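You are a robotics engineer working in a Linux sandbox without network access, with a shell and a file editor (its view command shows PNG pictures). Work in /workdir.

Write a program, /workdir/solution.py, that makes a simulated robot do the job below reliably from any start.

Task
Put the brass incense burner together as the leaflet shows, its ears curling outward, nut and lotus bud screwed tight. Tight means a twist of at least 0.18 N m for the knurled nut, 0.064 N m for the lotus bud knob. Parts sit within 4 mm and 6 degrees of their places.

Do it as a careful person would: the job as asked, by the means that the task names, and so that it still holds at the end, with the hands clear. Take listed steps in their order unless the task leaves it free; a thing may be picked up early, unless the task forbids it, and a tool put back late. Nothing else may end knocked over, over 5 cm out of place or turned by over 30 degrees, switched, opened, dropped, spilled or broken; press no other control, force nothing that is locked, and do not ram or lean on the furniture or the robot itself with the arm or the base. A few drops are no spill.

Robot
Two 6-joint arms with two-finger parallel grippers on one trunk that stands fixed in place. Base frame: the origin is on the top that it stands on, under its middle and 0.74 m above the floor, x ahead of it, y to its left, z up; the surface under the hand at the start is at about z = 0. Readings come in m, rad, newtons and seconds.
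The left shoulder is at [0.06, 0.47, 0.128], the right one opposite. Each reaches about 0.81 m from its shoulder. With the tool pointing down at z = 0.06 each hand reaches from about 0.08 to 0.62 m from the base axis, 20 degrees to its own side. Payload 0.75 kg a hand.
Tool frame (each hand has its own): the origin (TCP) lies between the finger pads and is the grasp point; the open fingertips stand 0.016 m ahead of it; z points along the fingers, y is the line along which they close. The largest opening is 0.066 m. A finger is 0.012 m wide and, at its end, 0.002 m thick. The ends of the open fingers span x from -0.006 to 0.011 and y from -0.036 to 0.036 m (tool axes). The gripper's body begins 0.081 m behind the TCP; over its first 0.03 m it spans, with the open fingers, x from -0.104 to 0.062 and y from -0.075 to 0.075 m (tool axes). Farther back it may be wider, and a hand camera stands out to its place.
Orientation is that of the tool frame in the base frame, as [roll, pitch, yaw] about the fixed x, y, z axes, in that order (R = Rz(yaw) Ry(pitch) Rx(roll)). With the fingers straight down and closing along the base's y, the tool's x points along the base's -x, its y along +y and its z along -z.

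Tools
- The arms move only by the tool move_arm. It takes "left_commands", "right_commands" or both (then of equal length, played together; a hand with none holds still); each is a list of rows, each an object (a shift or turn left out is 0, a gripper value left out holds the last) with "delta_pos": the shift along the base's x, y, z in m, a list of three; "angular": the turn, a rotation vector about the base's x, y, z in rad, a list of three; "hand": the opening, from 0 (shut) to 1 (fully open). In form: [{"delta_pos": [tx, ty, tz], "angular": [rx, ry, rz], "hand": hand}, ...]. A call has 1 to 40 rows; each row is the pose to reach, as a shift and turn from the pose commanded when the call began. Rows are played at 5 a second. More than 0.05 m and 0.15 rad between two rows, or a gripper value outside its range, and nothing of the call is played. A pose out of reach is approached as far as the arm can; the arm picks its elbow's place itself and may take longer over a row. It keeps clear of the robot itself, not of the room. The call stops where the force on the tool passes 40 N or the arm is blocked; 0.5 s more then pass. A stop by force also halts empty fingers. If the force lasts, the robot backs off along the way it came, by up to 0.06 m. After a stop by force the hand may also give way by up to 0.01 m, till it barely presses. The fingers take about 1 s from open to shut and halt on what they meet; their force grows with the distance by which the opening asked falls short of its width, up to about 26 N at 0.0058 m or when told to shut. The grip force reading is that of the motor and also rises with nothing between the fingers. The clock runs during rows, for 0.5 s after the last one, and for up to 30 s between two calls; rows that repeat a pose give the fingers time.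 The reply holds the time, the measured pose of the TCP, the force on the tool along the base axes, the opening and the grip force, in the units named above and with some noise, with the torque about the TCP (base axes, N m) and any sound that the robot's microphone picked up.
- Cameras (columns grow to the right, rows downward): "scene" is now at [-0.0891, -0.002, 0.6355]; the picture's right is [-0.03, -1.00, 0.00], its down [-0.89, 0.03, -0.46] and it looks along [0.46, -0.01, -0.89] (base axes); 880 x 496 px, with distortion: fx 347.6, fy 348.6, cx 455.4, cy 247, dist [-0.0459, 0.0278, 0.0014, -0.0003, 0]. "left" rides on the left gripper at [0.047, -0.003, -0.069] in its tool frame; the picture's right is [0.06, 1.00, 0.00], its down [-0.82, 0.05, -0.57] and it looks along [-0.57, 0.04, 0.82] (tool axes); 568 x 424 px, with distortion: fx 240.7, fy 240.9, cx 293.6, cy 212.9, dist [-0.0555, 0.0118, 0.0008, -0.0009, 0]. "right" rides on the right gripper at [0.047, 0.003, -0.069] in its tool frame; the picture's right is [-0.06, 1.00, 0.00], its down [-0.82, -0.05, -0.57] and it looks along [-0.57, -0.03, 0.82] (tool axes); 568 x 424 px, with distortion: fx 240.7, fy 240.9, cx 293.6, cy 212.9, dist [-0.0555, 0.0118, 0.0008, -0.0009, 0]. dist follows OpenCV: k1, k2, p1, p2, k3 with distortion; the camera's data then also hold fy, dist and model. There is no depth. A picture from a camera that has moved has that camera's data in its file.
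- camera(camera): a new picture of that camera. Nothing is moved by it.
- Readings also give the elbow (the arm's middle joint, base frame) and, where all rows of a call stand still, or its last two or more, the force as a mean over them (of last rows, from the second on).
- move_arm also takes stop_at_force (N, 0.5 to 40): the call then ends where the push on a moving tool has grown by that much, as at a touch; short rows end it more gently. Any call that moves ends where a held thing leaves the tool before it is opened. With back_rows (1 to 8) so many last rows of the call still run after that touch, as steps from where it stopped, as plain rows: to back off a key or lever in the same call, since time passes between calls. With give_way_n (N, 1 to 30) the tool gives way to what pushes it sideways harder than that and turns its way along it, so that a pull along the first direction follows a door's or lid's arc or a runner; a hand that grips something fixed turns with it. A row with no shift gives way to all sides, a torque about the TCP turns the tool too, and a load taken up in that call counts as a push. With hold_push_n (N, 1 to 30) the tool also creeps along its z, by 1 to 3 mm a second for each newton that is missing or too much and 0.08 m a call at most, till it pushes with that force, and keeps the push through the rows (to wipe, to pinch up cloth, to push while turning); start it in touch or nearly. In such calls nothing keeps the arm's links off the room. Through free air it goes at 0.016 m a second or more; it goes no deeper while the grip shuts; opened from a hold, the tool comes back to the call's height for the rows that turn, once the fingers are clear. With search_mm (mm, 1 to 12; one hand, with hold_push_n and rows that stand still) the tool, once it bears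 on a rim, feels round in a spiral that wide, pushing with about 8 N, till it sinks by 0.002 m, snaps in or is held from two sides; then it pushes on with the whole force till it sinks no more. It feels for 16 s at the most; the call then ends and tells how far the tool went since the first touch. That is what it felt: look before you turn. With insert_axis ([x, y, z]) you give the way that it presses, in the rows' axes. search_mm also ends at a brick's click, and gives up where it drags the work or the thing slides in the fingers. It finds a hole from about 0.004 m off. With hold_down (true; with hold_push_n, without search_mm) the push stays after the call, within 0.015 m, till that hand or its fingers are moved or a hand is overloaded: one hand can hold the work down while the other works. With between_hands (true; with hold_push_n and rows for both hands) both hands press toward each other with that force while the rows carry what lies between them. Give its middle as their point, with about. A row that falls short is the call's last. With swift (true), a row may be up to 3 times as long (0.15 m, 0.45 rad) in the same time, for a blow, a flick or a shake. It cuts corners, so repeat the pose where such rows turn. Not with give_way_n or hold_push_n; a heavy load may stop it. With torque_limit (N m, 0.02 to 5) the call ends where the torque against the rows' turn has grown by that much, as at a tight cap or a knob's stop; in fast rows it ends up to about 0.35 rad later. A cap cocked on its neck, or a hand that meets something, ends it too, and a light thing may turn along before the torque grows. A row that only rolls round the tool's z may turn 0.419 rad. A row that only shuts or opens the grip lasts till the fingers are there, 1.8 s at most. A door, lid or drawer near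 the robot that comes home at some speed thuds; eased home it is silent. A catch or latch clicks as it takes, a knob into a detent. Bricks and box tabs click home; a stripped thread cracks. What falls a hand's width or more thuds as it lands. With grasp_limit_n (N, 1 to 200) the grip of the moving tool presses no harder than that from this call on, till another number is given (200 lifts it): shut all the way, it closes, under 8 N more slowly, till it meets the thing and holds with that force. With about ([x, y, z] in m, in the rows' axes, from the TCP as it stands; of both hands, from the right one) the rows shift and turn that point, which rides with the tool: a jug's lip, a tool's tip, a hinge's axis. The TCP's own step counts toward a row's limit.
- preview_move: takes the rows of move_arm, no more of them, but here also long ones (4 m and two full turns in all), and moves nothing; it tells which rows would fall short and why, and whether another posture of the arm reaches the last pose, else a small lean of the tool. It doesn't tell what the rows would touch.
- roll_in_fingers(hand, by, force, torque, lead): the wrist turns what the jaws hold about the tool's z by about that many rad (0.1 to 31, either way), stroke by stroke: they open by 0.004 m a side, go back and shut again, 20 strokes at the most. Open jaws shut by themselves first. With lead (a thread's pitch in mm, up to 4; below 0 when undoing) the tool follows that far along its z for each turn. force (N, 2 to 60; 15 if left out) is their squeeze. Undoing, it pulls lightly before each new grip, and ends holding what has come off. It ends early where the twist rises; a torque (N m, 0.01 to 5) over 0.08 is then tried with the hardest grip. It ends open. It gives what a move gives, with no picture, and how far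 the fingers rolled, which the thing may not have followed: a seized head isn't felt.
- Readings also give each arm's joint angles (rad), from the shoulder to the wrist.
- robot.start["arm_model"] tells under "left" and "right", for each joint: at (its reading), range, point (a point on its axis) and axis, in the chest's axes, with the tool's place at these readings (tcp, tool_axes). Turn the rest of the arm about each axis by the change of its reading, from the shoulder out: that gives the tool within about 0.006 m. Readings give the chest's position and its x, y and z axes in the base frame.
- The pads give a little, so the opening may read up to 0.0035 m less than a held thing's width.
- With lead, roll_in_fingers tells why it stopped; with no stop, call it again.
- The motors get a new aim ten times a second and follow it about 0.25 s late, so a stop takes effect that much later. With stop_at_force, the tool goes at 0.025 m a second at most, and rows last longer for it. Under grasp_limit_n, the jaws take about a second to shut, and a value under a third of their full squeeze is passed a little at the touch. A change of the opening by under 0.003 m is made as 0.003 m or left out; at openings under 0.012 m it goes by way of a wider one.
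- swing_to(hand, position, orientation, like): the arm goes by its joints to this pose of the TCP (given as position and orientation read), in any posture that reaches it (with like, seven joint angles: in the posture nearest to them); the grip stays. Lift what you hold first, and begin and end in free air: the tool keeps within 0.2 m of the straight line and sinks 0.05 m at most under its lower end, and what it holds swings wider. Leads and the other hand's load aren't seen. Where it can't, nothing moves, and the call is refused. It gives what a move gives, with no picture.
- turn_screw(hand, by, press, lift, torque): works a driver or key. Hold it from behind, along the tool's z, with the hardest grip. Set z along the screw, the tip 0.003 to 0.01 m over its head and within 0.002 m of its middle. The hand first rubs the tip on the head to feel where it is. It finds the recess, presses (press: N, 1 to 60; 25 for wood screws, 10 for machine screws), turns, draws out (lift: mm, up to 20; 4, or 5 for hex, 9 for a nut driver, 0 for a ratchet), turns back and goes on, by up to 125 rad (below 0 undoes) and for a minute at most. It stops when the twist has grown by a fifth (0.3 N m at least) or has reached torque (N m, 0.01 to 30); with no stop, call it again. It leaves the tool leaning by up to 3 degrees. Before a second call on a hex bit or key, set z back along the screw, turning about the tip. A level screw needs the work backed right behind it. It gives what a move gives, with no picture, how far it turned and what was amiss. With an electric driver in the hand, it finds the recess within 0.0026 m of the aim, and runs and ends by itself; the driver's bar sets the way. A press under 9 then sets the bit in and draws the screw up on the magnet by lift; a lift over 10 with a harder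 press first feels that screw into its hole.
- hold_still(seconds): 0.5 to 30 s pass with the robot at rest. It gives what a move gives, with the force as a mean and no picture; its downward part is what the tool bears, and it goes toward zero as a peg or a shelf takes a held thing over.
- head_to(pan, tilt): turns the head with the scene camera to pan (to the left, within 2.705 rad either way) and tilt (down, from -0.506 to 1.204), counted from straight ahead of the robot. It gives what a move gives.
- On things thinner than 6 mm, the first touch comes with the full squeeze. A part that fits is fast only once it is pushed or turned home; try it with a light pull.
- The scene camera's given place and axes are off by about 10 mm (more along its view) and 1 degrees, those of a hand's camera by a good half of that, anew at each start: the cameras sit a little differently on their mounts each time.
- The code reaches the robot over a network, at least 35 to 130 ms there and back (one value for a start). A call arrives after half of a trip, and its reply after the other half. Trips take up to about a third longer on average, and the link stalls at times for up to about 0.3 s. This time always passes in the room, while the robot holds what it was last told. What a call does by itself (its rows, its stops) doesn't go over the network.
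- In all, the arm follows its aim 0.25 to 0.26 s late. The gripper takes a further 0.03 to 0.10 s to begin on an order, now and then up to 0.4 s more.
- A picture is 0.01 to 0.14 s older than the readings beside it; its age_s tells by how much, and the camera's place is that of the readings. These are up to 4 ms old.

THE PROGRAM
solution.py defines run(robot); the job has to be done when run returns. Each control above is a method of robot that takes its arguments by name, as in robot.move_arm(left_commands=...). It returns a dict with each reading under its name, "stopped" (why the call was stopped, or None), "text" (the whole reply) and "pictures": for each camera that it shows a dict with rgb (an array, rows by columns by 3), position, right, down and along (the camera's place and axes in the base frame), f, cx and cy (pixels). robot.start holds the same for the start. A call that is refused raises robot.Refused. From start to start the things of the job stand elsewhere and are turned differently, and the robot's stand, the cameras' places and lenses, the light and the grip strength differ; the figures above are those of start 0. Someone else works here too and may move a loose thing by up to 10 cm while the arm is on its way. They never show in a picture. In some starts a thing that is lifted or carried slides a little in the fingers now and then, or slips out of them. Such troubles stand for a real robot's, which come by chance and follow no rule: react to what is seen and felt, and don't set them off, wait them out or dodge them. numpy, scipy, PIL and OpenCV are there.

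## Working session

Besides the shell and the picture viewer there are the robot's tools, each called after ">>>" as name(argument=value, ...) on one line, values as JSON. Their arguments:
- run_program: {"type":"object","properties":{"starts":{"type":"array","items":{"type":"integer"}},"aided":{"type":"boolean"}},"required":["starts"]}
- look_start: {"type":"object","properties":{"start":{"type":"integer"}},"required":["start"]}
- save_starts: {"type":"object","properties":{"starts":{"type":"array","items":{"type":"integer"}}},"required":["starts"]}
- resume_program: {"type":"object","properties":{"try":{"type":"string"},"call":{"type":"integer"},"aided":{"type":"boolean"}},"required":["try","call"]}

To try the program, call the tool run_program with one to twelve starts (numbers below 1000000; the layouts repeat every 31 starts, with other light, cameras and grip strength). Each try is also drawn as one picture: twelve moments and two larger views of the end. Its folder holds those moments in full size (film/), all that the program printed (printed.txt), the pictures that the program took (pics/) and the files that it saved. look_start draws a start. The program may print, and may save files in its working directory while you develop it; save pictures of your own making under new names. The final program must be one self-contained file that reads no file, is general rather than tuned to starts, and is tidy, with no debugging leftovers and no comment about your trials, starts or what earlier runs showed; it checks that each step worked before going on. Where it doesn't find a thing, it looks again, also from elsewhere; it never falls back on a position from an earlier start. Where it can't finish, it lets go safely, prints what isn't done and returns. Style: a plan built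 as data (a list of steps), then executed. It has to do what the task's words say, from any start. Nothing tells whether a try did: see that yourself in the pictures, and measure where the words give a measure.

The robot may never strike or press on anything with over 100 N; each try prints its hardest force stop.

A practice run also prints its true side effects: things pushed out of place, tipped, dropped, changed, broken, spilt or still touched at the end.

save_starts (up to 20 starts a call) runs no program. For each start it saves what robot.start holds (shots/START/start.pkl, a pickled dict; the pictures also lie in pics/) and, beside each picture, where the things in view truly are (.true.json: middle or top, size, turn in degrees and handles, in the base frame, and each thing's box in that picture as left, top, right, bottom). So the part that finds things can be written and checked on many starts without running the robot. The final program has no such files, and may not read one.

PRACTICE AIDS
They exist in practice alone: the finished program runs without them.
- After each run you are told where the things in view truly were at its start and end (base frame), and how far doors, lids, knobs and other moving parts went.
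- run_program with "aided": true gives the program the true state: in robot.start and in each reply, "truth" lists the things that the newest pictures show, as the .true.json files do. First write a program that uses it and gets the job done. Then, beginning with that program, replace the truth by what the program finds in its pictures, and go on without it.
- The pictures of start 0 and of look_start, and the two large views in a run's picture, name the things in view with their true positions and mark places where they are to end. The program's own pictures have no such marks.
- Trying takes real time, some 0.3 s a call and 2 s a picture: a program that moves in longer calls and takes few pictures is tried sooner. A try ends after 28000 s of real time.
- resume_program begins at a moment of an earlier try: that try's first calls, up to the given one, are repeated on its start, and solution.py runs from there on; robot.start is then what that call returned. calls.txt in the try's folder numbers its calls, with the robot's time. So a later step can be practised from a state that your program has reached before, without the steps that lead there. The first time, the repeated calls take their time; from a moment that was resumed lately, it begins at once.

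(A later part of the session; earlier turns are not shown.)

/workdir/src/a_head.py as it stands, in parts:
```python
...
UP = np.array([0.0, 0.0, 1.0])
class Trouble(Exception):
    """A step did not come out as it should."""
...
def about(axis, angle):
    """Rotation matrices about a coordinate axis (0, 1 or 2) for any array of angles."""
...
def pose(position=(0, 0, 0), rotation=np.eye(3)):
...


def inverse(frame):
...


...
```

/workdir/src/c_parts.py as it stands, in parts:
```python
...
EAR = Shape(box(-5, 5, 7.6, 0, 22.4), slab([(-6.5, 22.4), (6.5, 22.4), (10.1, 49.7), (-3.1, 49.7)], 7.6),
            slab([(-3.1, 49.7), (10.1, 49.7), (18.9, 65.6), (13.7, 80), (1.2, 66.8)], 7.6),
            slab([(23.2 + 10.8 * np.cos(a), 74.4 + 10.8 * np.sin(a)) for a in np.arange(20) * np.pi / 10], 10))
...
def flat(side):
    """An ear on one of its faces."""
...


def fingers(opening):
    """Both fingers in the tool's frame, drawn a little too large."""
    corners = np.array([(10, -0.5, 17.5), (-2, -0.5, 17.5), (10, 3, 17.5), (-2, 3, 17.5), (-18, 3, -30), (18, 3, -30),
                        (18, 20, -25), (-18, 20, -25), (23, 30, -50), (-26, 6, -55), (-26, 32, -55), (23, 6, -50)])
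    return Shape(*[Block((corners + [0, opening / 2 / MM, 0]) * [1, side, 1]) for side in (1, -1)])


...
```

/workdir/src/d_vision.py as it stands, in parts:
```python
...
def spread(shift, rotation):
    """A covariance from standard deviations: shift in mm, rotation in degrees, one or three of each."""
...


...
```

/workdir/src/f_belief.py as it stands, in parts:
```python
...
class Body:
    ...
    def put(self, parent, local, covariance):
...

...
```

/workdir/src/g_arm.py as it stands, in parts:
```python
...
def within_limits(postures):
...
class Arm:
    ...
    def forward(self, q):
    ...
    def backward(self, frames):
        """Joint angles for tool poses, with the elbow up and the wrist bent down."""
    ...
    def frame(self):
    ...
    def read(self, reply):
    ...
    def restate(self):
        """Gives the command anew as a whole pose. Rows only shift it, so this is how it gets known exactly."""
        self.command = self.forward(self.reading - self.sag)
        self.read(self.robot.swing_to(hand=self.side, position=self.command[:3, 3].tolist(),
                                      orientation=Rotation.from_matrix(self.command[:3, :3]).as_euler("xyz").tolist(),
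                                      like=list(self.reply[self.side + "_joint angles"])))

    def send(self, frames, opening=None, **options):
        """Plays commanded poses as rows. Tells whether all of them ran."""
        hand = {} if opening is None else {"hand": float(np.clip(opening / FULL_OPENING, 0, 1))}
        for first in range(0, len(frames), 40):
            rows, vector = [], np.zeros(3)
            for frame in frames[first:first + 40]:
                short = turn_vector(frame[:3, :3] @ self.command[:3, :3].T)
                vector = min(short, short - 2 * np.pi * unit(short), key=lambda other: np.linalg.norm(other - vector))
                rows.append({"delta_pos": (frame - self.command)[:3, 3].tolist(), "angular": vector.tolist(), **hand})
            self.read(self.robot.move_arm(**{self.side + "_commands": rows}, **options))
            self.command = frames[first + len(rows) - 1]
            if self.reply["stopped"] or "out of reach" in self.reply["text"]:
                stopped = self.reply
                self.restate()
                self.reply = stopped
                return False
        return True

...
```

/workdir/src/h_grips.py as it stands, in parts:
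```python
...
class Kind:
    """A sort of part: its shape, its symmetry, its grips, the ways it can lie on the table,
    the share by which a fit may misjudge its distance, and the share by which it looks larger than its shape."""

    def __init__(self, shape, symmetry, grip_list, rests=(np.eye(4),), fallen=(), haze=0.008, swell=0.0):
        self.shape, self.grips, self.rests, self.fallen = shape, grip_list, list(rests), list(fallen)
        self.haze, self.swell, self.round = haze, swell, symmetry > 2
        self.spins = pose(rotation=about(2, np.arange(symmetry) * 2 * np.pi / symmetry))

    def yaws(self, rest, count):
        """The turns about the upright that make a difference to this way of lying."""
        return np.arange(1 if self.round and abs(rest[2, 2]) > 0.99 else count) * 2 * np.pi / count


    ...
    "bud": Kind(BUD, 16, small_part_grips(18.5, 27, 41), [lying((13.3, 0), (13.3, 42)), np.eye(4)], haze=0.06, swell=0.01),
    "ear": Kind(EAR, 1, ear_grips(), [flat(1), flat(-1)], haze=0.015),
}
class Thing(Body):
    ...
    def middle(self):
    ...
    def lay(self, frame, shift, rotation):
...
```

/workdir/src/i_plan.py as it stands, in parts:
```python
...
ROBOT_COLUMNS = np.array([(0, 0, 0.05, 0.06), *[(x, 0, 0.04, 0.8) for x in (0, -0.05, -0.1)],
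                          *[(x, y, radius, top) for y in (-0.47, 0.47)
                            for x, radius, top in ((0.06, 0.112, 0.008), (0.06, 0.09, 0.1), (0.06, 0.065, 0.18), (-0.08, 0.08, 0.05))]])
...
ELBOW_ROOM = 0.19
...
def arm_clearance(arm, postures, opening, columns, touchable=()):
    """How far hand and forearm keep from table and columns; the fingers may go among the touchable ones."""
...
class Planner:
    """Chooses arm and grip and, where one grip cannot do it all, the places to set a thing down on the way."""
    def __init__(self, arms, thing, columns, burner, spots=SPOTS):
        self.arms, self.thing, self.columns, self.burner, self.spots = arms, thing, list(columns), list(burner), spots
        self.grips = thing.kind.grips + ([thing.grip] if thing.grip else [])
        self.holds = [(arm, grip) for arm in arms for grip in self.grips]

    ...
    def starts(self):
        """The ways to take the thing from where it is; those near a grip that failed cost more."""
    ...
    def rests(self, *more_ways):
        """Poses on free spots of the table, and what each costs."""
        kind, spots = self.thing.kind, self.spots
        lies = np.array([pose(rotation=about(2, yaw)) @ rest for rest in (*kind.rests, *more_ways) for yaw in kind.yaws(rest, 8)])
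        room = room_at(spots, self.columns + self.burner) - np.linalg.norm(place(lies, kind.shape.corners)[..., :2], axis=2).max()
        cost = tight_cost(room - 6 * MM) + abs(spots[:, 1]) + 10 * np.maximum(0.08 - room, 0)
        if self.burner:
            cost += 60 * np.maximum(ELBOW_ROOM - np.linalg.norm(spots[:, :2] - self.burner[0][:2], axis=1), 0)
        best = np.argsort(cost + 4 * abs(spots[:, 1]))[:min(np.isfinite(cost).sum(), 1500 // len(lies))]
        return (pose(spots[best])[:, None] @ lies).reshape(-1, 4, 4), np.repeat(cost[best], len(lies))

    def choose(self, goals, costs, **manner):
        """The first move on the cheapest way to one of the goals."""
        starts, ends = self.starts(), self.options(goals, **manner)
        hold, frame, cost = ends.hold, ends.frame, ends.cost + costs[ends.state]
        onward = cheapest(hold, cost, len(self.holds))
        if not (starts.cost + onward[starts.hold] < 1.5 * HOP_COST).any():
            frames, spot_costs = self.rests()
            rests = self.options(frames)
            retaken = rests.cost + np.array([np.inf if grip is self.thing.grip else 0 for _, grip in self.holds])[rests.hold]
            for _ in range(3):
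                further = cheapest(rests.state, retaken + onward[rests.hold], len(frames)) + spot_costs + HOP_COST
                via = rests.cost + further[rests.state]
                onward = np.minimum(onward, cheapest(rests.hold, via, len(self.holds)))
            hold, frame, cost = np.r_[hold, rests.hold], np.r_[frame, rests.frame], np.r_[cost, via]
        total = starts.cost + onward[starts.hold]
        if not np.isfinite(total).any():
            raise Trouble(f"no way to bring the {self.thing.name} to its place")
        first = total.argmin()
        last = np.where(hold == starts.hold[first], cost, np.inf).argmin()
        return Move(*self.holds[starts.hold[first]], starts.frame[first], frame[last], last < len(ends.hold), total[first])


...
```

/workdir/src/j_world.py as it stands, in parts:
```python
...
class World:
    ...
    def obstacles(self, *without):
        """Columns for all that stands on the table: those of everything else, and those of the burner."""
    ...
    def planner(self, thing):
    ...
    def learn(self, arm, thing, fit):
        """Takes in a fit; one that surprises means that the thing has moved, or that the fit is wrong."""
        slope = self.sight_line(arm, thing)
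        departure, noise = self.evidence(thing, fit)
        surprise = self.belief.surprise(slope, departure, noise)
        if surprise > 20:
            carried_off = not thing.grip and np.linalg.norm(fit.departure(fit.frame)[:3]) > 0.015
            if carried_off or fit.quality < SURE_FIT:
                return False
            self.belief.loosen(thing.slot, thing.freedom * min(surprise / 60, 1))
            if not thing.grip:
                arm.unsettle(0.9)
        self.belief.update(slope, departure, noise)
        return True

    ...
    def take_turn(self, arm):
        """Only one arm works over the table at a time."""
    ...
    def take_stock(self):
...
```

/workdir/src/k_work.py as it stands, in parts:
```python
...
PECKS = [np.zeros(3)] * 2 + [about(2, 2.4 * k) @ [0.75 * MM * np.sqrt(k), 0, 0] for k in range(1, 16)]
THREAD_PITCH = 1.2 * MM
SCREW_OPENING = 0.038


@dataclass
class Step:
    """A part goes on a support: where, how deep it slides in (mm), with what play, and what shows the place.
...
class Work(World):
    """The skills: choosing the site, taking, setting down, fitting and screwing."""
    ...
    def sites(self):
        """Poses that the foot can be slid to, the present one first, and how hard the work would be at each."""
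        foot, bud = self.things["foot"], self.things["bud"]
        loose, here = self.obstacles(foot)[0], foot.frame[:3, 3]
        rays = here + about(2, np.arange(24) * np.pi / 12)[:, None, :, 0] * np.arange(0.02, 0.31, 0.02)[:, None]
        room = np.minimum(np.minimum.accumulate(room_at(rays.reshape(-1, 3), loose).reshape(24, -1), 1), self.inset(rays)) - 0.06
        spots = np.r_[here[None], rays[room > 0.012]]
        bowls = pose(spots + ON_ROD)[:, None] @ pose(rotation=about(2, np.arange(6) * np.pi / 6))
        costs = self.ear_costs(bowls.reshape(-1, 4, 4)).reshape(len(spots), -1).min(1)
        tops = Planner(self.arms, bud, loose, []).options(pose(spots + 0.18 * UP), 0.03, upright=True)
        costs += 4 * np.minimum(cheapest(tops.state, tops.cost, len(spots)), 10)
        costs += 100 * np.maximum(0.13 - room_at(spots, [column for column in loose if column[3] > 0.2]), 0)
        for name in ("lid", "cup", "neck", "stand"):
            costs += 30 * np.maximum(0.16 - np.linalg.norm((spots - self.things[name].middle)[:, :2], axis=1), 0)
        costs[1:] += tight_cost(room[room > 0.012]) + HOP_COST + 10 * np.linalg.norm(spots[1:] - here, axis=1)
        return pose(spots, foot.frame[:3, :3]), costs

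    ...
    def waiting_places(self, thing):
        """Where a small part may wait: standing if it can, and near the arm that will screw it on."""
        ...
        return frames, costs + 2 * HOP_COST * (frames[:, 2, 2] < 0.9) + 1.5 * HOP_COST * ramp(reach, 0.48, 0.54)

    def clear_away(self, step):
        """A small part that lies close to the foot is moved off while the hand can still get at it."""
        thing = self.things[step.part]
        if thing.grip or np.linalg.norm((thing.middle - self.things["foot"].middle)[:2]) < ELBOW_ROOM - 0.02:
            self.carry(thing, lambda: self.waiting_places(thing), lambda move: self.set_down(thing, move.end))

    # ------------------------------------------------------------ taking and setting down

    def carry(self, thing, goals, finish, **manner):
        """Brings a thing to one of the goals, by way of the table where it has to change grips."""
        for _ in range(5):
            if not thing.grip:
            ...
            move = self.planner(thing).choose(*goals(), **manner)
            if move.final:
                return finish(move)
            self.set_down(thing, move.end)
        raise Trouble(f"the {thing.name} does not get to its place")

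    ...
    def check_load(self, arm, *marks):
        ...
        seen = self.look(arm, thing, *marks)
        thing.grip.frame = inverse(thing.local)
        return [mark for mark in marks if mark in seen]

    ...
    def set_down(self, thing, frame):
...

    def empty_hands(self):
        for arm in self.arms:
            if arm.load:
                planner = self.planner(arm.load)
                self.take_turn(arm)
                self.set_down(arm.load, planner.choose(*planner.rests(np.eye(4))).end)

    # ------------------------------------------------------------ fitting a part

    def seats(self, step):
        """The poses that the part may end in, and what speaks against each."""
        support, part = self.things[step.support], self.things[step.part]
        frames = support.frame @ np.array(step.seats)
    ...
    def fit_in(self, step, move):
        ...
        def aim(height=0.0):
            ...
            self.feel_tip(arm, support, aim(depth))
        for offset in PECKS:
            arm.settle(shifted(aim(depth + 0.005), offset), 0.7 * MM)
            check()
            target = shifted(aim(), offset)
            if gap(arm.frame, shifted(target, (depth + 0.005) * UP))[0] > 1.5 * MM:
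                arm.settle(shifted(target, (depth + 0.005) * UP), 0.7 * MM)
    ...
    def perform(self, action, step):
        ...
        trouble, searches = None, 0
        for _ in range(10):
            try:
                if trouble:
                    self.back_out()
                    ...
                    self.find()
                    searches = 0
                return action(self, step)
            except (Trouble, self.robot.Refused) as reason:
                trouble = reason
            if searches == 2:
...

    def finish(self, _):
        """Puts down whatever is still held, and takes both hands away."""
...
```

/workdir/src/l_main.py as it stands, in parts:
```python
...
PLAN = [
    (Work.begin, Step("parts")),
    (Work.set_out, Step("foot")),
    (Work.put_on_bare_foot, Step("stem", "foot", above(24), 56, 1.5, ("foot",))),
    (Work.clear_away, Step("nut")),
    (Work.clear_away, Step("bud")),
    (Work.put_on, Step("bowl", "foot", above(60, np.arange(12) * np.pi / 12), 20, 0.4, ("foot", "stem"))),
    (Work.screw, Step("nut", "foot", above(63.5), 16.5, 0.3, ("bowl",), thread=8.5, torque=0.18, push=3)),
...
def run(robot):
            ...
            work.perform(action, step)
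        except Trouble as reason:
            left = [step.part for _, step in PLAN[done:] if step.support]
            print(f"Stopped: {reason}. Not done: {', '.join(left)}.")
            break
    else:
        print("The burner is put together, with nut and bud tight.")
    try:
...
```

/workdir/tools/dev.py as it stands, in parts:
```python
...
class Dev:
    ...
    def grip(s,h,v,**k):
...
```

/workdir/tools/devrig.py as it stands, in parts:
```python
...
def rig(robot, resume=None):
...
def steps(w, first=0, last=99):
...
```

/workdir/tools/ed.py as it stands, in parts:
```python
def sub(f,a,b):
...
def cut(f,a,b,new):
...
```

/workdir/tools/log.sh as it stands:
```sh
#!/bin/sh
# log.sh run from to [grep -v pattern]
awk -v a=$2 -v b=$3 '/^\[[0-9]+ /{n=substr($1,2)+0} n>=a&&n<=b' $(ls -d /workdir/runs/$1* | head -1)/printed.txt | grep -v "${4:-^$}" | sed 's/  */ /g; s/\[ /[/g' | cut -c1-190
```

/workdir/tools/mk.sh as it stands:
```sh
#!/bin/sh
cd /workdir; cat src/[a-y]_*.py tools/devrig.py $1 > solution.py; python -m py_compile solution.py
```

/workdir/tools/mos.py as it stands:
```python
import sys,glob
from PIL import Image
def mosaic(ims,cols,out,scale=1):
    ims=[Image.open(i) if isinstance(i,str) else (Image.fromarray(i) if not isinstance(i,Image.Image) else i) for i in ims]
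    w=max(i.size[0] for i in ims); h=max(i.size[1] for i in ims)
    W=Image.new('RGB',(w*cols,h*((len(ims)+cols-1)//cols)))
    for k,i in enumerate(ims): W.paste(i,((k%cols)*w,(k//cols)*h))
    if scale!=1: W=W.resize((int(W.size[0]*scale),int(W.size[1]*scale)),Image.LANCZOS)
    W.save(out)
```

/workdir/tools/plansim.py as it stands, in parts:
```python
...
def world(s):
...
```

View /tmp/o.png

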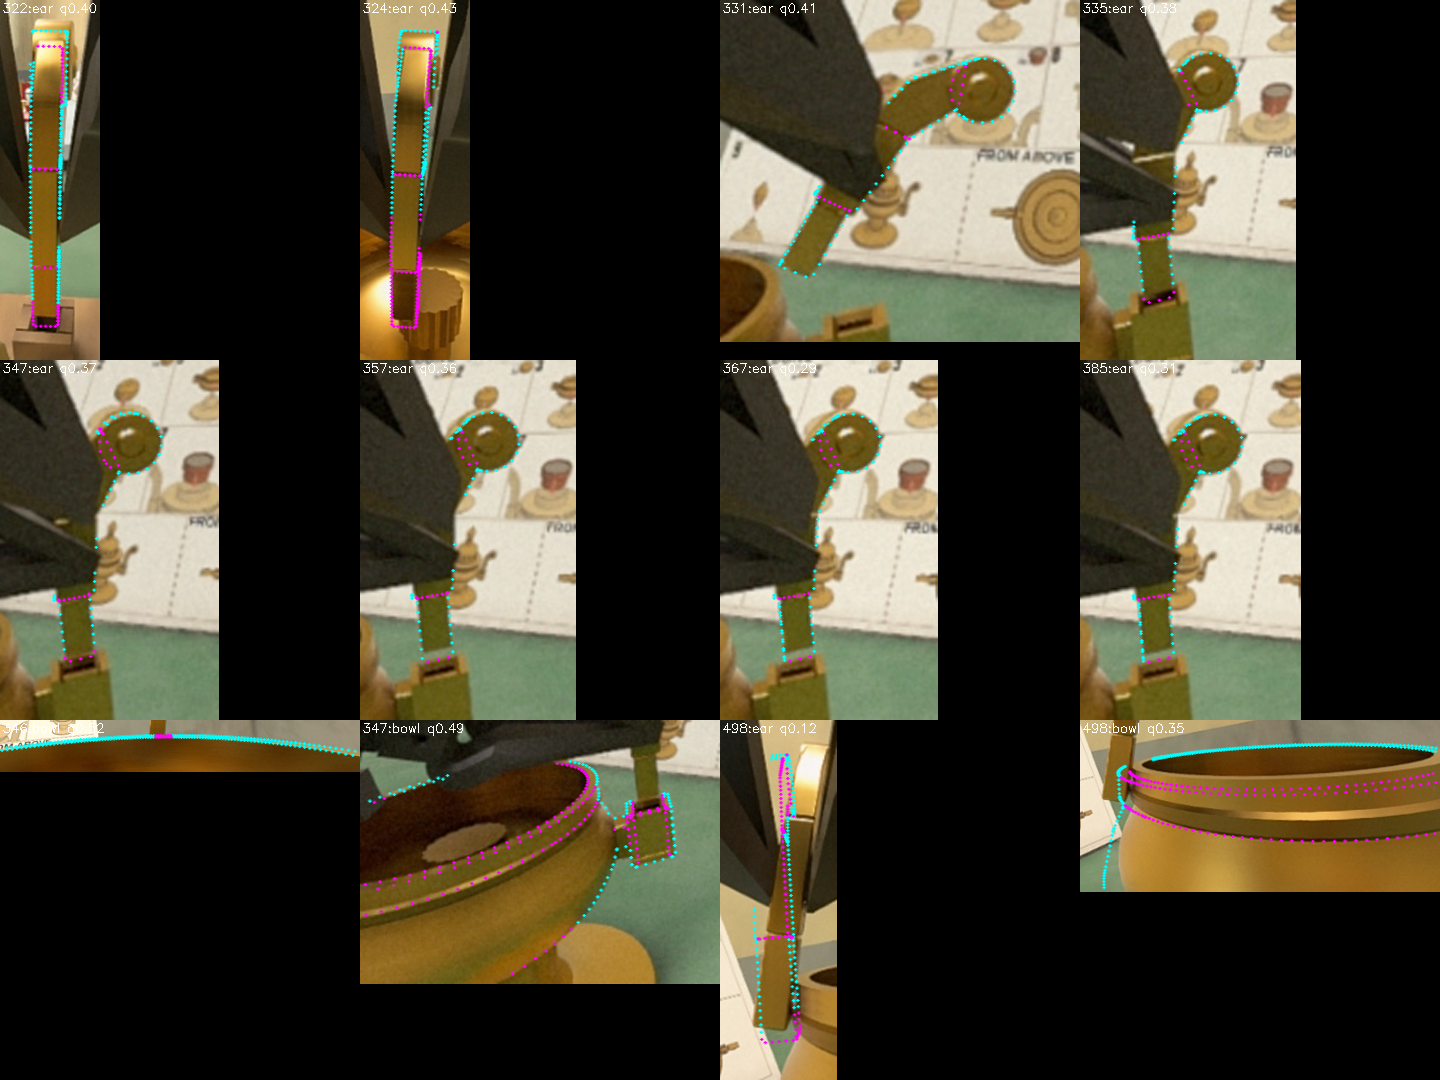

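```bash
cd /workdir; cat tools/plansim.py; cat tools/lib.py | head -60; cat tools/ed.py; cat src/f_belief.py | sed -n 45,80p
```

```text
import sys; sys.path.insert(0,'/workdir/tools')
from lib import *
class R:
    def __init__(s,st): s.start=st
    def camera(s,camera): return dict(pictures=s.start['pictures'])
def desc(m):
    T=m.start@m.grip.frame; E=m.end@m.grip.frame
    return '%s%+.0f'%(m.arm.side[0],np.degrees(np.arcsin(-T[2,0])))
def world(s):
    st=pickle.load(open(f'/workdir/shots/{s}/start.pkl','rb')); w=Work(R(st))
    w.viewpoints=lambda:[w.scene_view()]
    T=json.load(open(f'/workdir/shots/{s}/pics/000_scene.true.json'))['things']
    P={o['name'].split()[-1].replace('knob','bud'):o for o in T}
    w.missing=[w.things[n] for n in LARGE_TO_SMALL]
    try: w.find()
    except Trouble: pass
    for n in LARGE_TO_SMALL: w.things[n].lay(true_pose(P[n]),1,1)
    return w
def sim(s):
    w=world(s); t=time.time(); out=[]
    for act,step in PLAN[1:]:
        th=w.things[step.part]; hops=[]
        try:
            if step.part=='foot':
                w.slide=lambda th,m:(out.append('slide %s(%.1f) %s'%(desc(m),m.cost,(m.end-m.start)[:2,3])),th.lay(m.end,1,1)); w.set_out(step); continue
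            elif not step.support:
                if np.linalg.norm((th.middle - w.things["foot"].middle)[:2]) > ELBOW_ROOM - 0.02: continue
                goals=lambda:w.waiting_places(th); manner={}; hops.append('*')
            else: goals=lambda:w.seats(step); manner=dict(lift=step.lift,on_burner=True,upright=bool(step.torque))
            for k in range(5):
                m=w.planner(th).choose(*goals(),**manner); hops.append(desc(m)+('(%.0f)'%m.cost if k==0 else ''))
                if m.final: break
                th.lay(m.end,1,1)
            if step.watched:
                a=m.arm; keep=a.reading; a.reading=a.backward(shifted(m.end,.035*UP)@m.grip.frame); got=[]
                w.travel=lambda b,t,o:got.append(t@b.mount); f=shifted(m.end,.02*UP); w.post_watcher(a,f); a.reading=keep
                e=got and place(inverse(f),got[0][:3,3]); hops.append('W%.0f/%.0f'%(np.degrees(np.arctan2(abs(e[1]),e[0])),1e3*np.linalg.norm(e)) if got else 'NOWATCH')
            if step.support: sp=w.things[step.support]; th.put(sp,inverse(sp.frame)@m.end,spread(1,1))
            else: th.lay(m.end,1,1)
        except Trouble as e:
            hops.append('FAIL')
            if step.support: sp=w.things[step.support]; th.put(sp,step.seats[-1 if 'sec' in step.part else 0],spread(1,1))
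        out.append(step.part.split()[-1]+':'+','.join(hops))
    print(s,' '.join(out),'%.0fs'%(time.time()-t),flush=True)
if __name__=='__main__':
    for s in eval(sys.argv[1]): sim(s)
import glob,pickle,sys,json,time
sys.path.insert(0,'/workdir/tools')
for f in sorted(glob.glob('/workdir/src/[a-y]_*.py')): exec(compile(open(f).read(),f,'exec'))
from mos import mosaic
from scipy.spatial.transform import Rotation as Rot
np.set_printoptions(precision=2,suppress=True,linewidth=200)
def tcp_of(r,h): return pose(r[h+'_position'],Rot.from_euler('xyz',r[h+'_orientation']).as_matrix())
def true_pose(o):
    n=o['name'].split()[-1]; c=np.array(o['centre']); H=o['size'][2]; R=about(2,np.radians(o['yaw']))
    if o['tilt']>80 and n in('nut','knob'): R=R@about(1,-np.pi/2)
    return pose(c-R[:,2]*H/2,R)
def draw(v,uvs,zoom=3,pad=14,box=None,text=None,flip=True,gamma=.8):
    A=np.concatenate(uvs)
    x0,y0=np.clip(A.min(0)-pad,0,v.size-20).astype(int); x1,y1=np.clip(A.max(0)+pad,[x0+20,y0+20],v.size).astype(int)
    if box: x0,y0,x1,y1=box
    if zoom>20: zoom=zoom/max(x1-x0,y1-y0)
    im=cv2.resize((255*(v.rgb[y0:y1,x0:x1]/255.)**gamma).astype(np.uint8),None,fx=zoom,fy=zoom,interpolation=cv2.INTER_CUBIC)
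    for uv,col in zip(uvs,[(0,255,255),(255,0,255),(255,255,255),(255,0,0),(0,0,255)]*9):
        for u in uv:
            if abs(u).max()<3000: cv2.circle(im,tuple((((u-[x0,y0]+.5)*zoom-.5)*16).round().astype(int).tolist()),16,col,-1,cv2.LINE_AA,4)
    if flip: im=im[::-1,::-1].copy()
    if text: cv2.putText(im,text,(2,12),0,.42,(255,255,255))
    return im
def dots(f):
    X,T,o=f.edges(f.frame); uv=f.view.pixels(place(f.frame,X)); k=f.view.is_open(uv)>0
    return [uv[o&k],uv[~o&k]] if k.any() else [uv]
def finger_hulls(w):
    P=np.array([(8.7,-.3,16.5),(-.8,-.85,15.2),(-17,3.55,-30),(17,18,-25),(22,28,-50),(-25,6,-55),(-25,30,-55)])*MM+[0,w/2,0]
    return [P*[1,s,1] for s in(1,-1)]
def load(run):
    D=pickle.load(open(sorted(glob.glob(f'/workdir/runs/{run}*/log.pkl'))[0],'rb'))
    return D
def pic_of(r,c=None):
    p=r['pictures'][c or list(r['pictures'])[0]]
    return p if p.get('rgb') is not None else dict(p,rgb=cv2.imdecode(p['png'],1)[...,::-1].copy())
def scatter(x,y,c=None,title='',size=(250,230)):
    im=np.full((size[1],size[0],3),255,np.uint8); x,y=np.asarray(x,float),np.asarray(y,float)
    c=np.zeros(len(x)) if c is None else np.asarray(c,float); col=cv2.applyColorMap((255*(c-c.min())/(np.ptp(c)+1e-9)).astype(np.uint8),cv2.COLORMAP_JET)[:,0]
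    f=lambda v,V,n:int(8+(n-30)*(v-V.min())/(np.ptp(V)+1e-9))
    cv2.line(im,(f(0,x,size[0]),0),(f(0,x,size[0]),999),(200,200,200)); cv2.line(im,(0,size[1]-f(0,y,size[1])),(999,size[1]-f(0,y,size[1])),(200,200,200))
    for a,b,k in zip(x,y,col): cv2.circle(im,(f(a,x,size[0]),size[1]-f(b,y,size[1])),2,k.tolist(),-1)
    cv2.putText(im,'%s x%.3g:%.3g y%.3g:%.3g'%(title,x.min(),x.max(),y.min(),y.max()),(1,10),0,.36,(0,0,0)); cv2.rectangle(im,(0,0),(size[0]-1,size[1]-1),0)
    return im
def state_of(run,tag):
    D=load(run); g=dict(globals()); exec(open('/workdir/tools/devrig.py').read(),g)
    class R: start=D['log'][0][2]
    return g['restore'](R,D['states'][tag][1]),D
def sub(f,a,b):
    f='/workdir/'+f; s=open(f).read(); assert s.count(a)==1,(f,a,s.count(a)); open(f,'w').write(s.replace(a,b))
def cut(f,a,b,new):
    f='/workdir/'+f; s=open(f).read(); assert s.count(a)==1,(f,a,s.count(a)); i=s.index(a); j=s.index(b,i+1) if b else len(s); open(f,'w').write(s[:i]+new+s[j:])
A,B,C,V,S,F,G,H,P,J,K,L=['src/'+n+'.py' for n in 'a_head b_shapes c_parts d_vision e_survey f_belief g_arm h_grips i_plan j_world k_work l_main'.split()]; DEV='tools/devrig.py'
class Body:
    """Something with an uncertain pose that rides on a parent: an arm, another body, or None for the table."""

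    def __init__(self, belief):
        self.belief, self.slot = belief, belief.enrol(self, np.zeros((6, 6)))
        self.parent = self.local = None

    def put(self, parent, local, covariance):
        self.parent, self.local = parent, local
        self.belief.loosen(self.slot, covariance, keep=0)

    @property
    def ground(self):
        return self.parent.frame if self.parent else np.eye(4)

    @property
    def frame(self):
        return self.ground @ self.local

    @property
    def pivot(self):
        return np.zeros(3) if isinstance(self.parent, Arm) else self.local[:3, 3]

    def own_slope(self, point):
        axes, lever = self.ground[:3, :3], point - place(self.ground, self.pivot)
        return np.block([[axes, -cross_matrix(lever) @ axes], [0 * axes, axes]])

    def slope(self, point):
        """How all errors shift a point that rides with the body, and turn it."""
        return self.belief.columns(self.slot, self.own_slope(point)) + (self.parent.slope(point) if self.parent else 0)

    def correct(self, change):
        if self.local is not None:
            self.local = shifted(turned(self.local, change[3:], self.pivot), change[:3])
```

```bash
cd /workdir/tools; python - <<'E'
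from ed import *
sub(G,'''        self.command = self.forward(self.reading - self.sag)
        self.read(self.robot.swing_to(hand=self.side, position=self.command[:3, 3].tolist(),
                                      orientation=Rotation.from_matrix(self.command[:3, :3]).as_euler("xyz").tolist(),
                                      like=list(self.reply[self.side + "_joint angles"])))
''','''        command = self.forward(self.reading - self.sag)
        with suppress(self.robot.Refused):
            self.read(self.robot.swing_to(hand=self.side, position=command[:3, 3].tolist(),
                                          orientation=Rotation.from_matrix(command[:3, :3]).as_euler("xyz").tolist(),
                                          like=list(self.reply[self.side + "_joint angles"])))
            self.command = command
''')
sub(G,'''                stopped = self.reply
''','''                stopped, self.command = self.reply, self.read_tool
''')
sub(P,'''        self.grips = thing.kind.grips + ([thing.grip] if thing.grip else [])
''','''        self.present_grip = thing.grip and replace(thing.grip, frame=inverse(thing.local))
        self.grips = thing.kind.grips + ([self.present_grip] if thing.grip else [])
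''')
sub(P,'grip is self.thing.grip else','grip is self.present_grip else')
sub(P,'''np.maximum(0.08 - room, 0)
''','''np.maximum(0.08 - room, 0) + kind.rest_cost
''')
sub(K,'''        thing.grip.frame = inverse(thing.local)
''','')
sub(C,'''def fingers(opening):''','''def grounded(shape, rotation):
    """A shape turned so, with its middle over the origin and its lowest point on the table."""
    return pose(-rotation @ shape.middle * [1, 1, 0] - (shape.corners @ rotation[2]).min() * UP, rotation)


def fingers(opening):''')
sub(H,'''[flat(1), flat(-1)], haze=0.015),''','''[flat(1), flat(-1), grounded(EAR, about(1, np.radians(68)))], haze=0.015, rest_cost=12),''')
sub(H,'''    """A sort of part: its shape, its symmetry, its grips, the ways it can lie on the table,
    the share by which a fit may misjudge its distance, and the share by which it looks larger than its shape."""
''','''    """A sort of part: its shape, its symmetry, its grips, the ways it can be laid on the table and those it can fall in,
    the share by which a fit may misjudge its distance, the share by which it looks larger than its shape,
    and what speaks against setting it down."""
''')
sub(H,'swell=0.0):','swell=0.0, rest_cost=0):')
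sub(H,'self.haze, self.swell, self.round = haze, swell, symmetry > 2','self.haze, self.swell, self.rest_cost, self.round = haze, swell, rest_cost, symmetry > 2')
E
sed -n 1,30p ../src/a_head.py
cat > /tmp/q1.py <<'E'
import sys; sys.path.insert(0,'/workdir/tools')
from plansim import *
w=world(106%31); T=w.things
T['foot'].lay(pose([.218,-.068,0]),1,1)
for act,step in PLAN[2:10]:
    if step.support:
        s=step.seats[-1 if 'sec' in step.part else 0]
        if step.part=='bowl': s=pose([0,0,.06],about(2,np.radians(-47)))
        T[step.part].put(T[step.support],s,spread(1,1))
c=T['cup']; print(c.middle)
p=w.planner(c); st=p.starts(); print(len(st.cost),np.sort(st.cost)[:5])
print(np.array(p.burner))
for yaw in range(0,180,20):
    T['bowl'].local=pose([0,0,.06],about(2,np.radians(yaw))); st=w.planner(c).starts(); print(yaw,np.sort(st.cost)[:3])
E
OMP_NUM_THREADS=1 python /tmp/q1.py
```

```text
"""Assembles the brass incense burner: finds the parts, fits them by sight and touch, screws them tight."""
from dataclasses import dataclass
from functools import cached_property

import cv2
import numpy as np
from scipy.linalg import block_diag
from scipy.spatial import ConvexHull
from scipy.spatial.transform import Rotation

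MM = 1e-3
UP = np.array([0.0, 0.0, 1.0])


class Trouble(Exception):
    """A step did not come out as it should."""


# ---------------------------------------------------------------- geometry

def unit(a):
    return a / (np.linalg.norm(a, axis=-1, keepdims=True) + 1e-12)


def ramp(x, low, high):
    return np.clip((x - low) / (high - low), 0, 1)


def wrap(angle):
    return (angle + np.pi) % (2 * np.pi) - np.pi
[ 0.12 -0.03  0.02]
0 []
[[ 0.22 -0.07  0.01  0.08]
 [ 0.22 -0.07  0.07  0.02]
 [ 0.22 -0.07  0.05  0.12]
 [ 0.22 -0.07  0.06  0.1 ]
 [ 0.26 -0.11  0.01  0.1 ]
 [ 0.27 -0.13  0.01  0.1 ]
 [ 0.27 -0.11  0.01  0.1 ]
 [ 0.26 -0.12  0.01  0.1 ]
 [ 0.18 -0.02  0.01  0.1 ]
 [ 0.16 -0.01  0.01  0.1 ]
 [ 0.16 -0.02  0.01  0.1 ]
 [ 0.18 -0.01  0.01  0.1 ]
 [ 0.26 -0.11  0.01  0.09]
 [ 0.18 -0.03  0.01  0.09]
 [ 0.22 -0.07  0.05  0.12]
 [ 0.22 -0.07  0.03  0.14]
 [ 0.22 -0.07  0.03  0.06]
 [ 0.22 -0.07  0.01  0.1 ]
 [ 0.28 -0.14  0.01  0.16]
 [ 0.27 -0.13  0.01  0.16]
 [ 0.27 -0.12  0.01  0.13]
 [ 0.15  0.    0.01  0.16]
 [ 0.16 -0.01  0.01  0.16]
 [ 0.17 -0.02  0.01  0.13]]
0 [21.39 23.79 25.34]
20 [21.39 23.79 25.34]
40 [21.39 23.79 25.34]
60 [21.39 23.79 25.34]
80 [23.79 25.34 29.58]
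100 []
120 []
140 []
160 []
```

```bash
cd /workdir/tools; python - <<'E'
from ed import *
sub(A,'from dataclasses import dataclass\n','from contextlib import suppress\nfrom dataclasses import dataclass, replace\n')
cut(K,'    def clear_away(self, step):','    # ------------------------------------------------------------ taking','''    def is_hemmed_in(self, thing):
        """Whether the burner, once it has its ears, will keep the hands from a loose part."""
        x, y, _ = self.things["foot"].middle
        if thing in self.look_alikes:
            return np.linalg.norm(thing.middle[:2] - (x, y)) < ELBOW_ROOM - 0.02
        now, later = (Planner(self.arms, thing, ROBOT_COLUMNS, burner).starts().cost.min(initial=99) for burner in ([], [(x, y, *GIRTH)]))
        return later > now + 12

    def clear_away(self, step):
        """A part that lies close to the foot is moved off while the hand can still get at it."""
        thing = self.things[step.part]
        if thing.grip or self.is_hemmed_in(thing):
            self.carry(thing, lambda: self.waiting_places(thing), lambda move: self.set_down(thing, move.end))

''')
sub(K,'SCREW_OPENING = 0.038\n','SCREW_OPENING = 0.038\nGIRTH = (0.1, 0.165)\n')
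sub(K,'''            if not thing.grip:
                self.take_stock()
''','''            if not thing.grip:
                self.empty_hands()
                self.take_stock()
''')
sub(K,'''            if move.final:
                return finish(move)
''','''            self.take_turn(move.arm)
            if move.final:
                return finish(move)
''')
cut(K,'    def empty_hands(self):','    # ------------------------------------------------------------ fitting','''    def empty_hands(self):
        """Lays down what is held: in a way that it can rest in or, where the grip allows none, as it hangs."""
        for thing in [arm.load for arm in self.arms if arm.load]:
            planner = self.planner(thing)
            try:
                move = planner.choose(*planner.rests())
            except Trouble:
                move = planner.choose(*planner.rests(grounded(thing.shape, thing.frame[:3, :3])))
            self.take_turn(move.arm)
            self.set_down(thing, move.end)

''')
sub(K,'''        for offset in PECKS:
''','''        for offset in PECKS:
            posture = arm.backward(aim())
            if not within_limits(posture) or arm_clearance(arm, posture, arm.width, *self.obstacles()) < 0:
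                raise Trouble(f"the {thing.name} has swung round in the fingers")
''')
sub(K,'''        for _ in range(10):
            try:
''','''        for attempt in range(10):
            try:
''')
sub(K,'''                    searches = 0
                return action''','''                    searches = 0
                if attempt % 3 == 2:
                    self.empty_hands()
                return action''')
sub(K,'''        for name in ("lid", "cup", "neck", "stand"):
            costs += 30 * np.maximum(0.16 - np.linalg.norm((spots - self.things[name].middle)[:, :2], axis=1), 0)
''','''        for name in ("lid", "cup", "neck", "stand"):
            costs += 60 * np.maximum(0.16 - np.linalg.norm((spots - self.things[name].middle)[:, :2], axis=1), 0)
''')
sub(L,'''    (Work.clear_away, Step("nut")),
    (Work.clear_away, Step("bud")),
''','''    *[(Work.clear_away, Step(part)) for part in ("nut", "bud", "cup", "lid", "neck")],
''')
sub(L,'''        except Trouble as reason:
            left = [step.part for _, step in PLAN[done:] if step.support]
            print(f"Stopped: {reason}. Not done: {', '.join(left)}.")
            break
''','''        except Trouble as reason:
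            if action not in MAY_BE_LEFT_OUT:
                left = [step.part for _, step in PLAN[done:] if step.support]
                print(f"Stopped: {reason}. Not done: {', '.join(left)}.")
                break
''')
sub(L,''']


def run''',''']
MAY_BE_LEFT_OUT = (Work.set_out, Work.clear_away)


def run''')
sub('tools/plansim.py','''if np.linalg.norm((th.middle - w.things["foot"].middle)[:2]) > ELBOW_ROOM - 0.02: continue''','if not w.is_hemmed_in(th): continue')
E
(OMP_NUM_THREADS=1 python plansim.py "range(0,16)" > /tmp/a.txt 2>&1 &  OMP_NUM_THREADS=1 python plansim.py "range(16,31)" > /tmp/b.txt 2>&1; wait); cat /tmp/a.txt /tmp/b.txt | sed 's/  */ /g'
```

```text
0 stem:r+0(0) bowl:l+0(7) nut:r-39(6),r+0 ear:l+30(5),W84/220 ear:l+0(7),W96/220 neck:r+0(0) cup:r+0(0) lid:l+15(0) bud:l+0(11),r+50,r+0 20s
1 stem:l+0(0) nut:*,l-39(3) bud:*,l+0(8) bowl:r+0(7) nut:l+0(0) ear:r+30(4),W85/220 ear:r+0(4),W95/250 neck:l+0(0) cup:l+0(0) lid:r+30(1) bud:l+0(11),l+50,l+0 23s
2 slide l+0(0.0) [-0.03 -0.05] stem:l+0(0) bud:*,r-39(3) bowl:r+0(6) nut:l-39(9),l+0 ear:r+30(4),W76/220 ear:r+0(8),W89/220 neck:l-15(0) cup:l-15(0) lid:r-30(1) bud:l+0(0) 19s
3 slide r+0(0.1) [-0.01 -0.02] stem:r+0(0) nut:*,r+0(8) bowl:r+25(8) nut:r-33(6),r+0 ear:r+45(8),W121/190 ear:l+0(9),W119/250 neck:r+0(0) cup:r+0(0) lid:l+30(1) bud:r-39(7),r+0 24s
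4 slide l+0(0.3) [0.03 0.02] stem:r-15(0) nut:*,l+0(8),l-39 bowl:l+0(5) nut:r+0(0) ear:l+15(3),W96/250 ear:l+0(6),W99/220 neck:r+0(0) cup:r+0(0) lid:l+15(0) bud:r-39(6),r+0 29s
5 stem:r-15(0) bowl:l+0(8) nut:r+0(11),r-39,r+0 ear:l+30(5),W79/220 ear:l+0(10),W86/250 neck:r+0(0) cup:r+0(0) lid:l+30(1) bud:l+45(14),r+50,r+0 26s
6 slide r+0(0.5) [0. 0.12] stem:r+0(0) bowl:l+0(5) nut:r-33(6),r+0 ear:l+0(2),W98/250 ear:l+15(3),W97/250 neck:r-15(1) cup:r+15(0) lid:l+0(0) bud:r-22(16),r-39,l+0 25s
7 slide r+0(0.0) [-0.02 0.03] stem:r+0(0) nut:*,l+22(11),l-39 bowl:l+0(7) nut:r+0(0) ear:l+30(4),W75/220 ear:l+0(9),W120/220 neck:r+0(0) cup:r+0(0) lid:l+45(3) bud:l-22(12),r+50,r+0 29s
8 slide r+45(2.3) [-0.07 0.25] stem:r+30(2) bowl:l+0(4) nut:r-22(12),r-39,l+0 ear:l+0(2),W113/220 ear:l+0(7),W98/220 neck:l+30(2) cup:r+45(2) lid:l+0(0) bud:r+0(11),r+50,l+0 23s
9 slide l+0(0.2) [-0.06 -0.02] stem:l+0(0) bowl:r+0(6) nut:l+50(9),l+0 ear:r+15(3),W95/250 ear:r+15(6),W86/250 neck:l+0(0) cup:l+0(0) lid:r+15(0) bud:l-22(12),l+50,l+0 23s
10 stem:r+0(0) nut:*,r-33(5) bowl:l+0(7) nut:r+0(0) ear:l+30(4),W64/220 ear:l+0(9),W124/250 neck:r+0(0) cup:r+0(0) lid:l+30(1) bud:r+50(7),r+0 17s
11 slide r+0(0.1) [-0.07 -0.04] stem:r+0(0) bowl:l+25(8) nut:r+0(11),r-39,r+0 ear:r-30(4),W108/220 ear:l-15(9),W93/250 neck:r+0(0) cup:r-15(1) lid:r+30(1) bud:r-39(6),r+0 24s
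12 stem:l+0(0) bud:*,l+50(3) bowl:r+0(7) nut:l+0(12),l-39,l+0 ear:r+30(4),W73/220 ear:r+0(9),W92/220 neck:l+0(0) cup:l+0(0) lid:r+30(1) bud:l+0(0) 19s
13 stem:r+0(0) nut:*,r+44(5) bud:*,l+0(11),l-39 cup:*,r+0(0) bowl:l+0(7) nut:r+0(0) ear:l+30(5),W79/220 ear:l+0(7),W86/250 neck:r+0(0) cup:r+0(0) lid:l+30(1) bud:r+0(1) 27s
14 slide r+0(0.2) [ 0.04 -0.07] stem:l+0(0) bud:*,l+50(4) bowl:r+0(5) nut:l-22(17),l-39,l+0 ear:r+0(3),W86/250 ear:r+0(9),W109/220 neck:l+0(0) cup:l-15(0) lid:r+15(0) bud:r+0(0) 19s
15 stem:r-30(1) nut:*,r+45(15),r-39 bowl:l+0(4) nut:l+0(0) ear:l+0(2),W95/220 ear:l+0(9),W115/220 neck:r-30(1) cup:r-30(1) lid:l+0(0) bud:r-22(12),l+50,l+0 24s
16 slide l+0(0.0) [-0.03 -0.03] stem:l+0(0) bud:*,l+0(8) bowl:r+0(7) nut:l-39(6),l+0 ear:r+30(4),W77/220 ear:r+0(7),W88/250 neck:l+0(0) cup:l-15(1) lid:r+30(1) bud:l-22(12),l+50,l+0 32s
17 slide l+0(0.1) [-0.01 0.01] stem:l-15(0) bowl:l+0(4) nut:r-39(6),l+0 ear:l+0(2),W93/250 ear:l+0(4),W87/220 neck:r+30(1) cup:r+30(1) lid:l+0(0) bud:l+50(7),l+0 16s
18 stem:l+15(0) bud:*,l+0(8) bowl:l+0(4) nut:r+45(13),r-39,l+0 ear:l+0(2),W86/250 ear:l+0(8),W109/250 neck:r+30(1) cup:r-30(1) lid:l+15(1) bud:l+0(12),l+50,l+0 28s
19 stem:l+0(0) nut:*,r-33(4) bud:*,l+50(4) bowl:l+0(5) nut:l+0(0) ear:l+0(2),W89/220 ear:l+0(3),W91/250 neck:r+15(0) cup:r+15(1) lid:l+15(0) bud:l+0(1) 15s
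20 slide l+0(0.0) [0.02 0.03] stem:r+0(0) bud:*,l-33(7) bowl:l+0(4) nut:r-22(12),r-39,r+0 ear:l+0(2),W90/250 ear:l+0(9),W120/250 neck:r+15(0) cup:r+15(0) lid:l+0(0) bud:l+0(0) 24s
21 slide l+0(0.2) [ 0.02 -0.08] stem:r+0(0) bud:*,l+0(8) bowl:r+0(6) nut:l-39(6),r+0 ear:r+15(4),W93/250 ear:r+0(9),W87/220 neck:l-15(0) cup:l-15(0) lid:r+15(0) bud:l+0(11),l+50,l+0 34s
22 slide r+0(0.6) [-0.08 0.14] stem:r+0(0) bud:*,l+50(4) bowl:l+0(4) nut:r+50(7),r+0 ear:l+0(2),W97/250 ear:l+0(8),W98/220 neck:r-15(0) cup:r-15(0) lid:r+15(0) bud:l+0(0) 16s
23 slide l+0(0.5) [-0.1 -0.1] stem:l+0(0) bud:*,r+50(4) bowl:r+0(6) nut:l-39(6),r+0 ear:r+15(3),W97/250 ear:r+0(6),W98/220 neck:l+0(0) cup:l+0(0) lid:r-15(1) bud:l+0(0) 23s
24 stem:r+0(0) nut:*,l-33(6) bud:*,r-39(3) bowl:l+0(7) nut:l+0(0) ear:l+0(3),W97/220 ear:l+0(7),W98/220 neck:r-15(0) cup:r+15(0) lid:l+0(0) bud:l+0(0) 23s
25 stem:r+0(0) nut:*,r-33(3) bowl:l+0(6) nut:r+0(0) ear:l+15(3),W79/220 ear:l+0(9),W101/220 neck:r+0(0) cup:r+0(0) lid:l+15(0) bud:r+0(11),r+50,r+0 20s
26 stem:l+0(0) bud:*,r+0(9),l+50 bowl:r+0(8) nut:l+0(11),l-39,l+0 ear:r+30(5),W76/220 ear:r+0(7),W89/250 neck:l+0(0) cup:l-15(0) lid:l+30(1) bud:l+0(0) 21s
27 stem:r+0(0) bowl:l+0(7) nut:r-33(7),r+0 ear:l+30(5),W84/220 ear:l+0(7),W96/220 neck:r+0(0) cup:r+0(0) lid:l+30(1) bud:r-39(6),r+0 19s
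28 slide r+0(0.3) [-0.08 0.02] stem:r+0(0) nut:*,r+22(11),r-39 bowl:l+0(7) nut:r+0(0) ear:l+30(4),W81/220 ear:l+0(9),W115/220 neck:r+0(0) cup:r+0(0) lid:l+30(1) bud:l-39(6),r+0 25s
29 slide l+0(0.0) [0.03 0.03] stem:l+0(0) bowl:l+0(6) nut:r+0(11),r-39,l+0 ear:l+15(3),W91/250 ear:l+0(6),W89/220 neck:r+0(0) cup:r+0(0) lid:l+15(0) bud:l+50(6),r+0 24s
30 stem:l-30(5),r+0 bowl:r+25(5) nut:l-33(6),r+0 ear:r+0(2),W85/250 ear:r+0(7),W110/280 neck:l+0(3),r+0 cup:l+0(3),r+0 lid:r+0(0) bud:l+50(6),r+0 34s
```

```bash
cd /workdir; cat > /tmp/t4.py <<'E'
def run(robot):
    w = rig(robot,('029_start100','put_in_socket first ear'))
    for arm in w.arms: arm.read(robot.start)
    steps(w,10,12)
E
sh tools/mk.sh /tmp/t4.py
```

```text
(no output)
```

>>> resume_program(try="029_start100", call=296, aided=true)

```text
start 100: the program ran to its end; ended at 718 s after 147 calls; force stops 0; side effects: none; picture: runs/030_start100/film.png
truly, at the start (base frame, m): burner foot middle [0.269, -0.076, 0.04], turned 8.0 degrees; burner stem middle [0.147, -0.098, 0.018], turned 164.0 degrees; burner bowl middle [0.134, 0.162, 0.028], turned 91.0 degrees; burner ear middle [0.225, 0.307, 0.05], turned -114.0 degrees; burner ear middle [0.258, 0.377, 0.05], turned 66.0 degrees; burner neck middle [0.374, -0.238, 0.014], turned -22.0 degrees; copper ash cup middle [0.416, -0.379, 0.018], turned -169.0 degrees; burner lid middle [0.296, 0.071, 0.037], turned 97.0 degrees; knurled nut middle [0.158, 0.007, 0.013], turned -107.0 degrees; lotus bud knob middle [0.453, 0.188, 0.013], turned -154.0 degrees; ear stand middle [0.242, 0.342, 0.014], turned -114.0 degrees; leaflet middle [0.611, 0.069, 0.133], turned -87.0 degrees
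truly, at the end (base frame, m): burner foot middle [0.253, -0.058, 0.04], turned 4.0 degrees; burner bowl middle [0.253, -0.058, 0.088], turned 135.0 degrees; burner ear middle [0.313, -0.117, 0.122], turned -45.0 degrees; burner ear middle [0.194, 0.001, 0.122], turned 135.0 degrees; burner neck middle [0.374, -0.238, 0.014], turned -22.0 degrees; copper ash cup middle [0.416, -0.379, 0.018], turned -169.0 degrees; burner lid middle [0.296, 0.071, 0.037], turned 97.0 degrees; knurled nut middle [0.253, -0.058, 0.083], turned 135.0 degrees; lotus bud knob middle [0.453, 0.188, 0.013], turned -154.0 degrees; ear stand middle [0.238, 0.338, 0.014], turned -110.0 degrees
                                                                                                                                                                                                                                                                                                                                                                                                                                                                                           
[138 705s] BACK OUT
```

```bash
cd /workdir; ls -d runs/03*; sh tools/log.sh 030 0 999 "fit [lr] \|bowl err [^|]*$" | head -90
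```

```text
runs/030_start100
[0 478s] == mark put_in_socket first ear
[0 478s] SOCKETS from 136.6
[5 489s] SOCKETS to 136.6 135.0
[6 489s] TAKE first ear left pitch 30 cost 5.2 final
[8 499s] stand err [-5.6 3.3 0.1] tilt 0 | first ear err [-7.9 4.9 0.6] tilt 1
[10 501s] first ear err [-8. 5.2 0.5] tilt 1
[12 502s] first ear err [-8.3 5.2 0.5] tilt 1
[15 505s] first ear err [-9.3 5.2 1.1] tilt 1
[16 507s] gripped width 7.2 off [0.7 -0.8 -1.5]
[17 511s] JUMP stand [0.24, 0.343, 0.014] [0.239, 0.343, 0.044] tilt 2
[19 513s] JUMP stand [0.239, 0.343, 0.044] [0.24, 0.344, 0.014] tilt 0
[20 516s] JUMP stand [0.24, 0.344, 0.014] [0.239, 0.341, 0.044] tilt 2
[22 518s] JUMP stand [0.239, 0.341, 0.044] [0.239, 0.343, 0.014] tilt 0
[23 521s] JUMP stand [0.239, 0.343, 0.014] [0.238, 0.341, 0.044] tilt 2
[25 523s] JUMP stand [0.238, 0.341, 0.044] [0.24, 0.342, 0.015] tilt 1
[26 525s] JUMP stand [0.24, 0.342, 0.015] [0.239, 0.34, 0.043] tilt 3
[28 528s] JUMP stand [0.239, 0.34, 0.043] [0.239, 0.339, 0.018] tilt 4
[32 531s] TROUBLE the first ear sticks in its stand ['put_in_socket', 'put_on', 'carry', 'take', 'draw_out']
[32 531s] BACK OUT
[39 540s] SOCKETS from 136.4
[43 547s] SOCKETS to 136.3 135.0
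[44 547s] TAKE first ear left pitch -1 cost 6.8 final
[47 562s] stand err [-2.2 4. 0.1] tilt 0 | first ear err [-4.2 3.1 3.8] tilt 1
[49 564s] first ear err [-4.3 2.6 3.6] tilt 1
[51 565s] first ear err [-4.4 2.5 3.6] tilt 1
[53 567s] first ear err [-4.5 2.4 3.6] tilt 1
[54 569s] gripped width 7.0 off [0.7 -0.4 0.4]
[58 572s] first ear err [-5.9 3.2 1.9] tilt 2
[58 572s] == mark in first ear
[58 572s] FIT IN first ear
[65 603s] WATCHER [1.2 192.2 89.1]
[67 603s] bowl err [3.8 2. 0.3] tilt 0 | first ear err [2.4 1. 0.3] tilt 1
[70 605s] bowl err [4.4 2.4 0.3] tilt 0 | first ear err [2.3 1.4 -0.2] tilt 1
[73 610s] lower from 25.6 to -8.0: at 18.2 side [0.2 -1.3] F [0.4 -3. 4.6]
[77 613s] bowl err [4.7 2.6 0.2] tilt 0 | first ear err [1.8 1.4 0.6] tilt 1
[83 621s] lower from 25.6 to -8.0: at 0.6 side [-0.1 0.3] F [2.8 -10.2 13.4]
[85 621s] bowl err [5. 2.8 0.2] tilt 0 | first ear err [2.1 1.6 0.2] tilt 2
[90 628s] bowl err [5. 2.8 0.2] tilt 0 | first ear err [2.7 2.2 -0. ] tilt 2
[91 634s] == mark put_in_socket second ear
[91 634s] SOCKETS from 136.6
[95 641s] SOCKETS to 136.5 135.0
[96 641s] TAKE second ear left pitch 30 cost 5.2 final
[98 648s] stand err [-0.7 2.1 0.1] tilt 0 | second ear err [-0.2 1.7 0.3] tilt 1
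[100 650s] second ear err [-0.2 1.8 0.3] tilt 1
[102 652s] second ear err [-0.2 1.9 0.3] tilt 1
[104 654s] second ear err [-0. 1.7 0.3] tilt 1
[105 655s] gripped width 7.0 off [-0.2 1.5 -1. ]
[109 659s] second ear err [-0.8 0.8 0.5] tilt 2
[109 659s] == mark in second ear
[109 659s] FIT IN second ear
[114 676s] WATCHER [0.1 -198. 97. ]
[116 676s] bowl err [5.8 2.2 0.2] tilt 0 | second ear err [8.9 4.7 -0.5] tilt 1
[122 682s] bowl err [6. 2.3 0.2] tilt 0 | second ear err [9.2 3.7 0.1] tilt 1
[130 693s] lower from 25.6 to -8.0: at 4.3 side [-0.3 0.2] F [-1.9 4.2 5.1]
[132 693s] bowl err [6.3 2. 0.1] tilt 0 | second ear err [9.8 3. -1. ] tilt 1
[137 699s] bowl err [6.3 2. 0.2] tilt 0 | second ear err [8.4 3. -0.4] tilt 2
[138 705s] ALL DONE



 
[138 705s] BACK OUT



 
```

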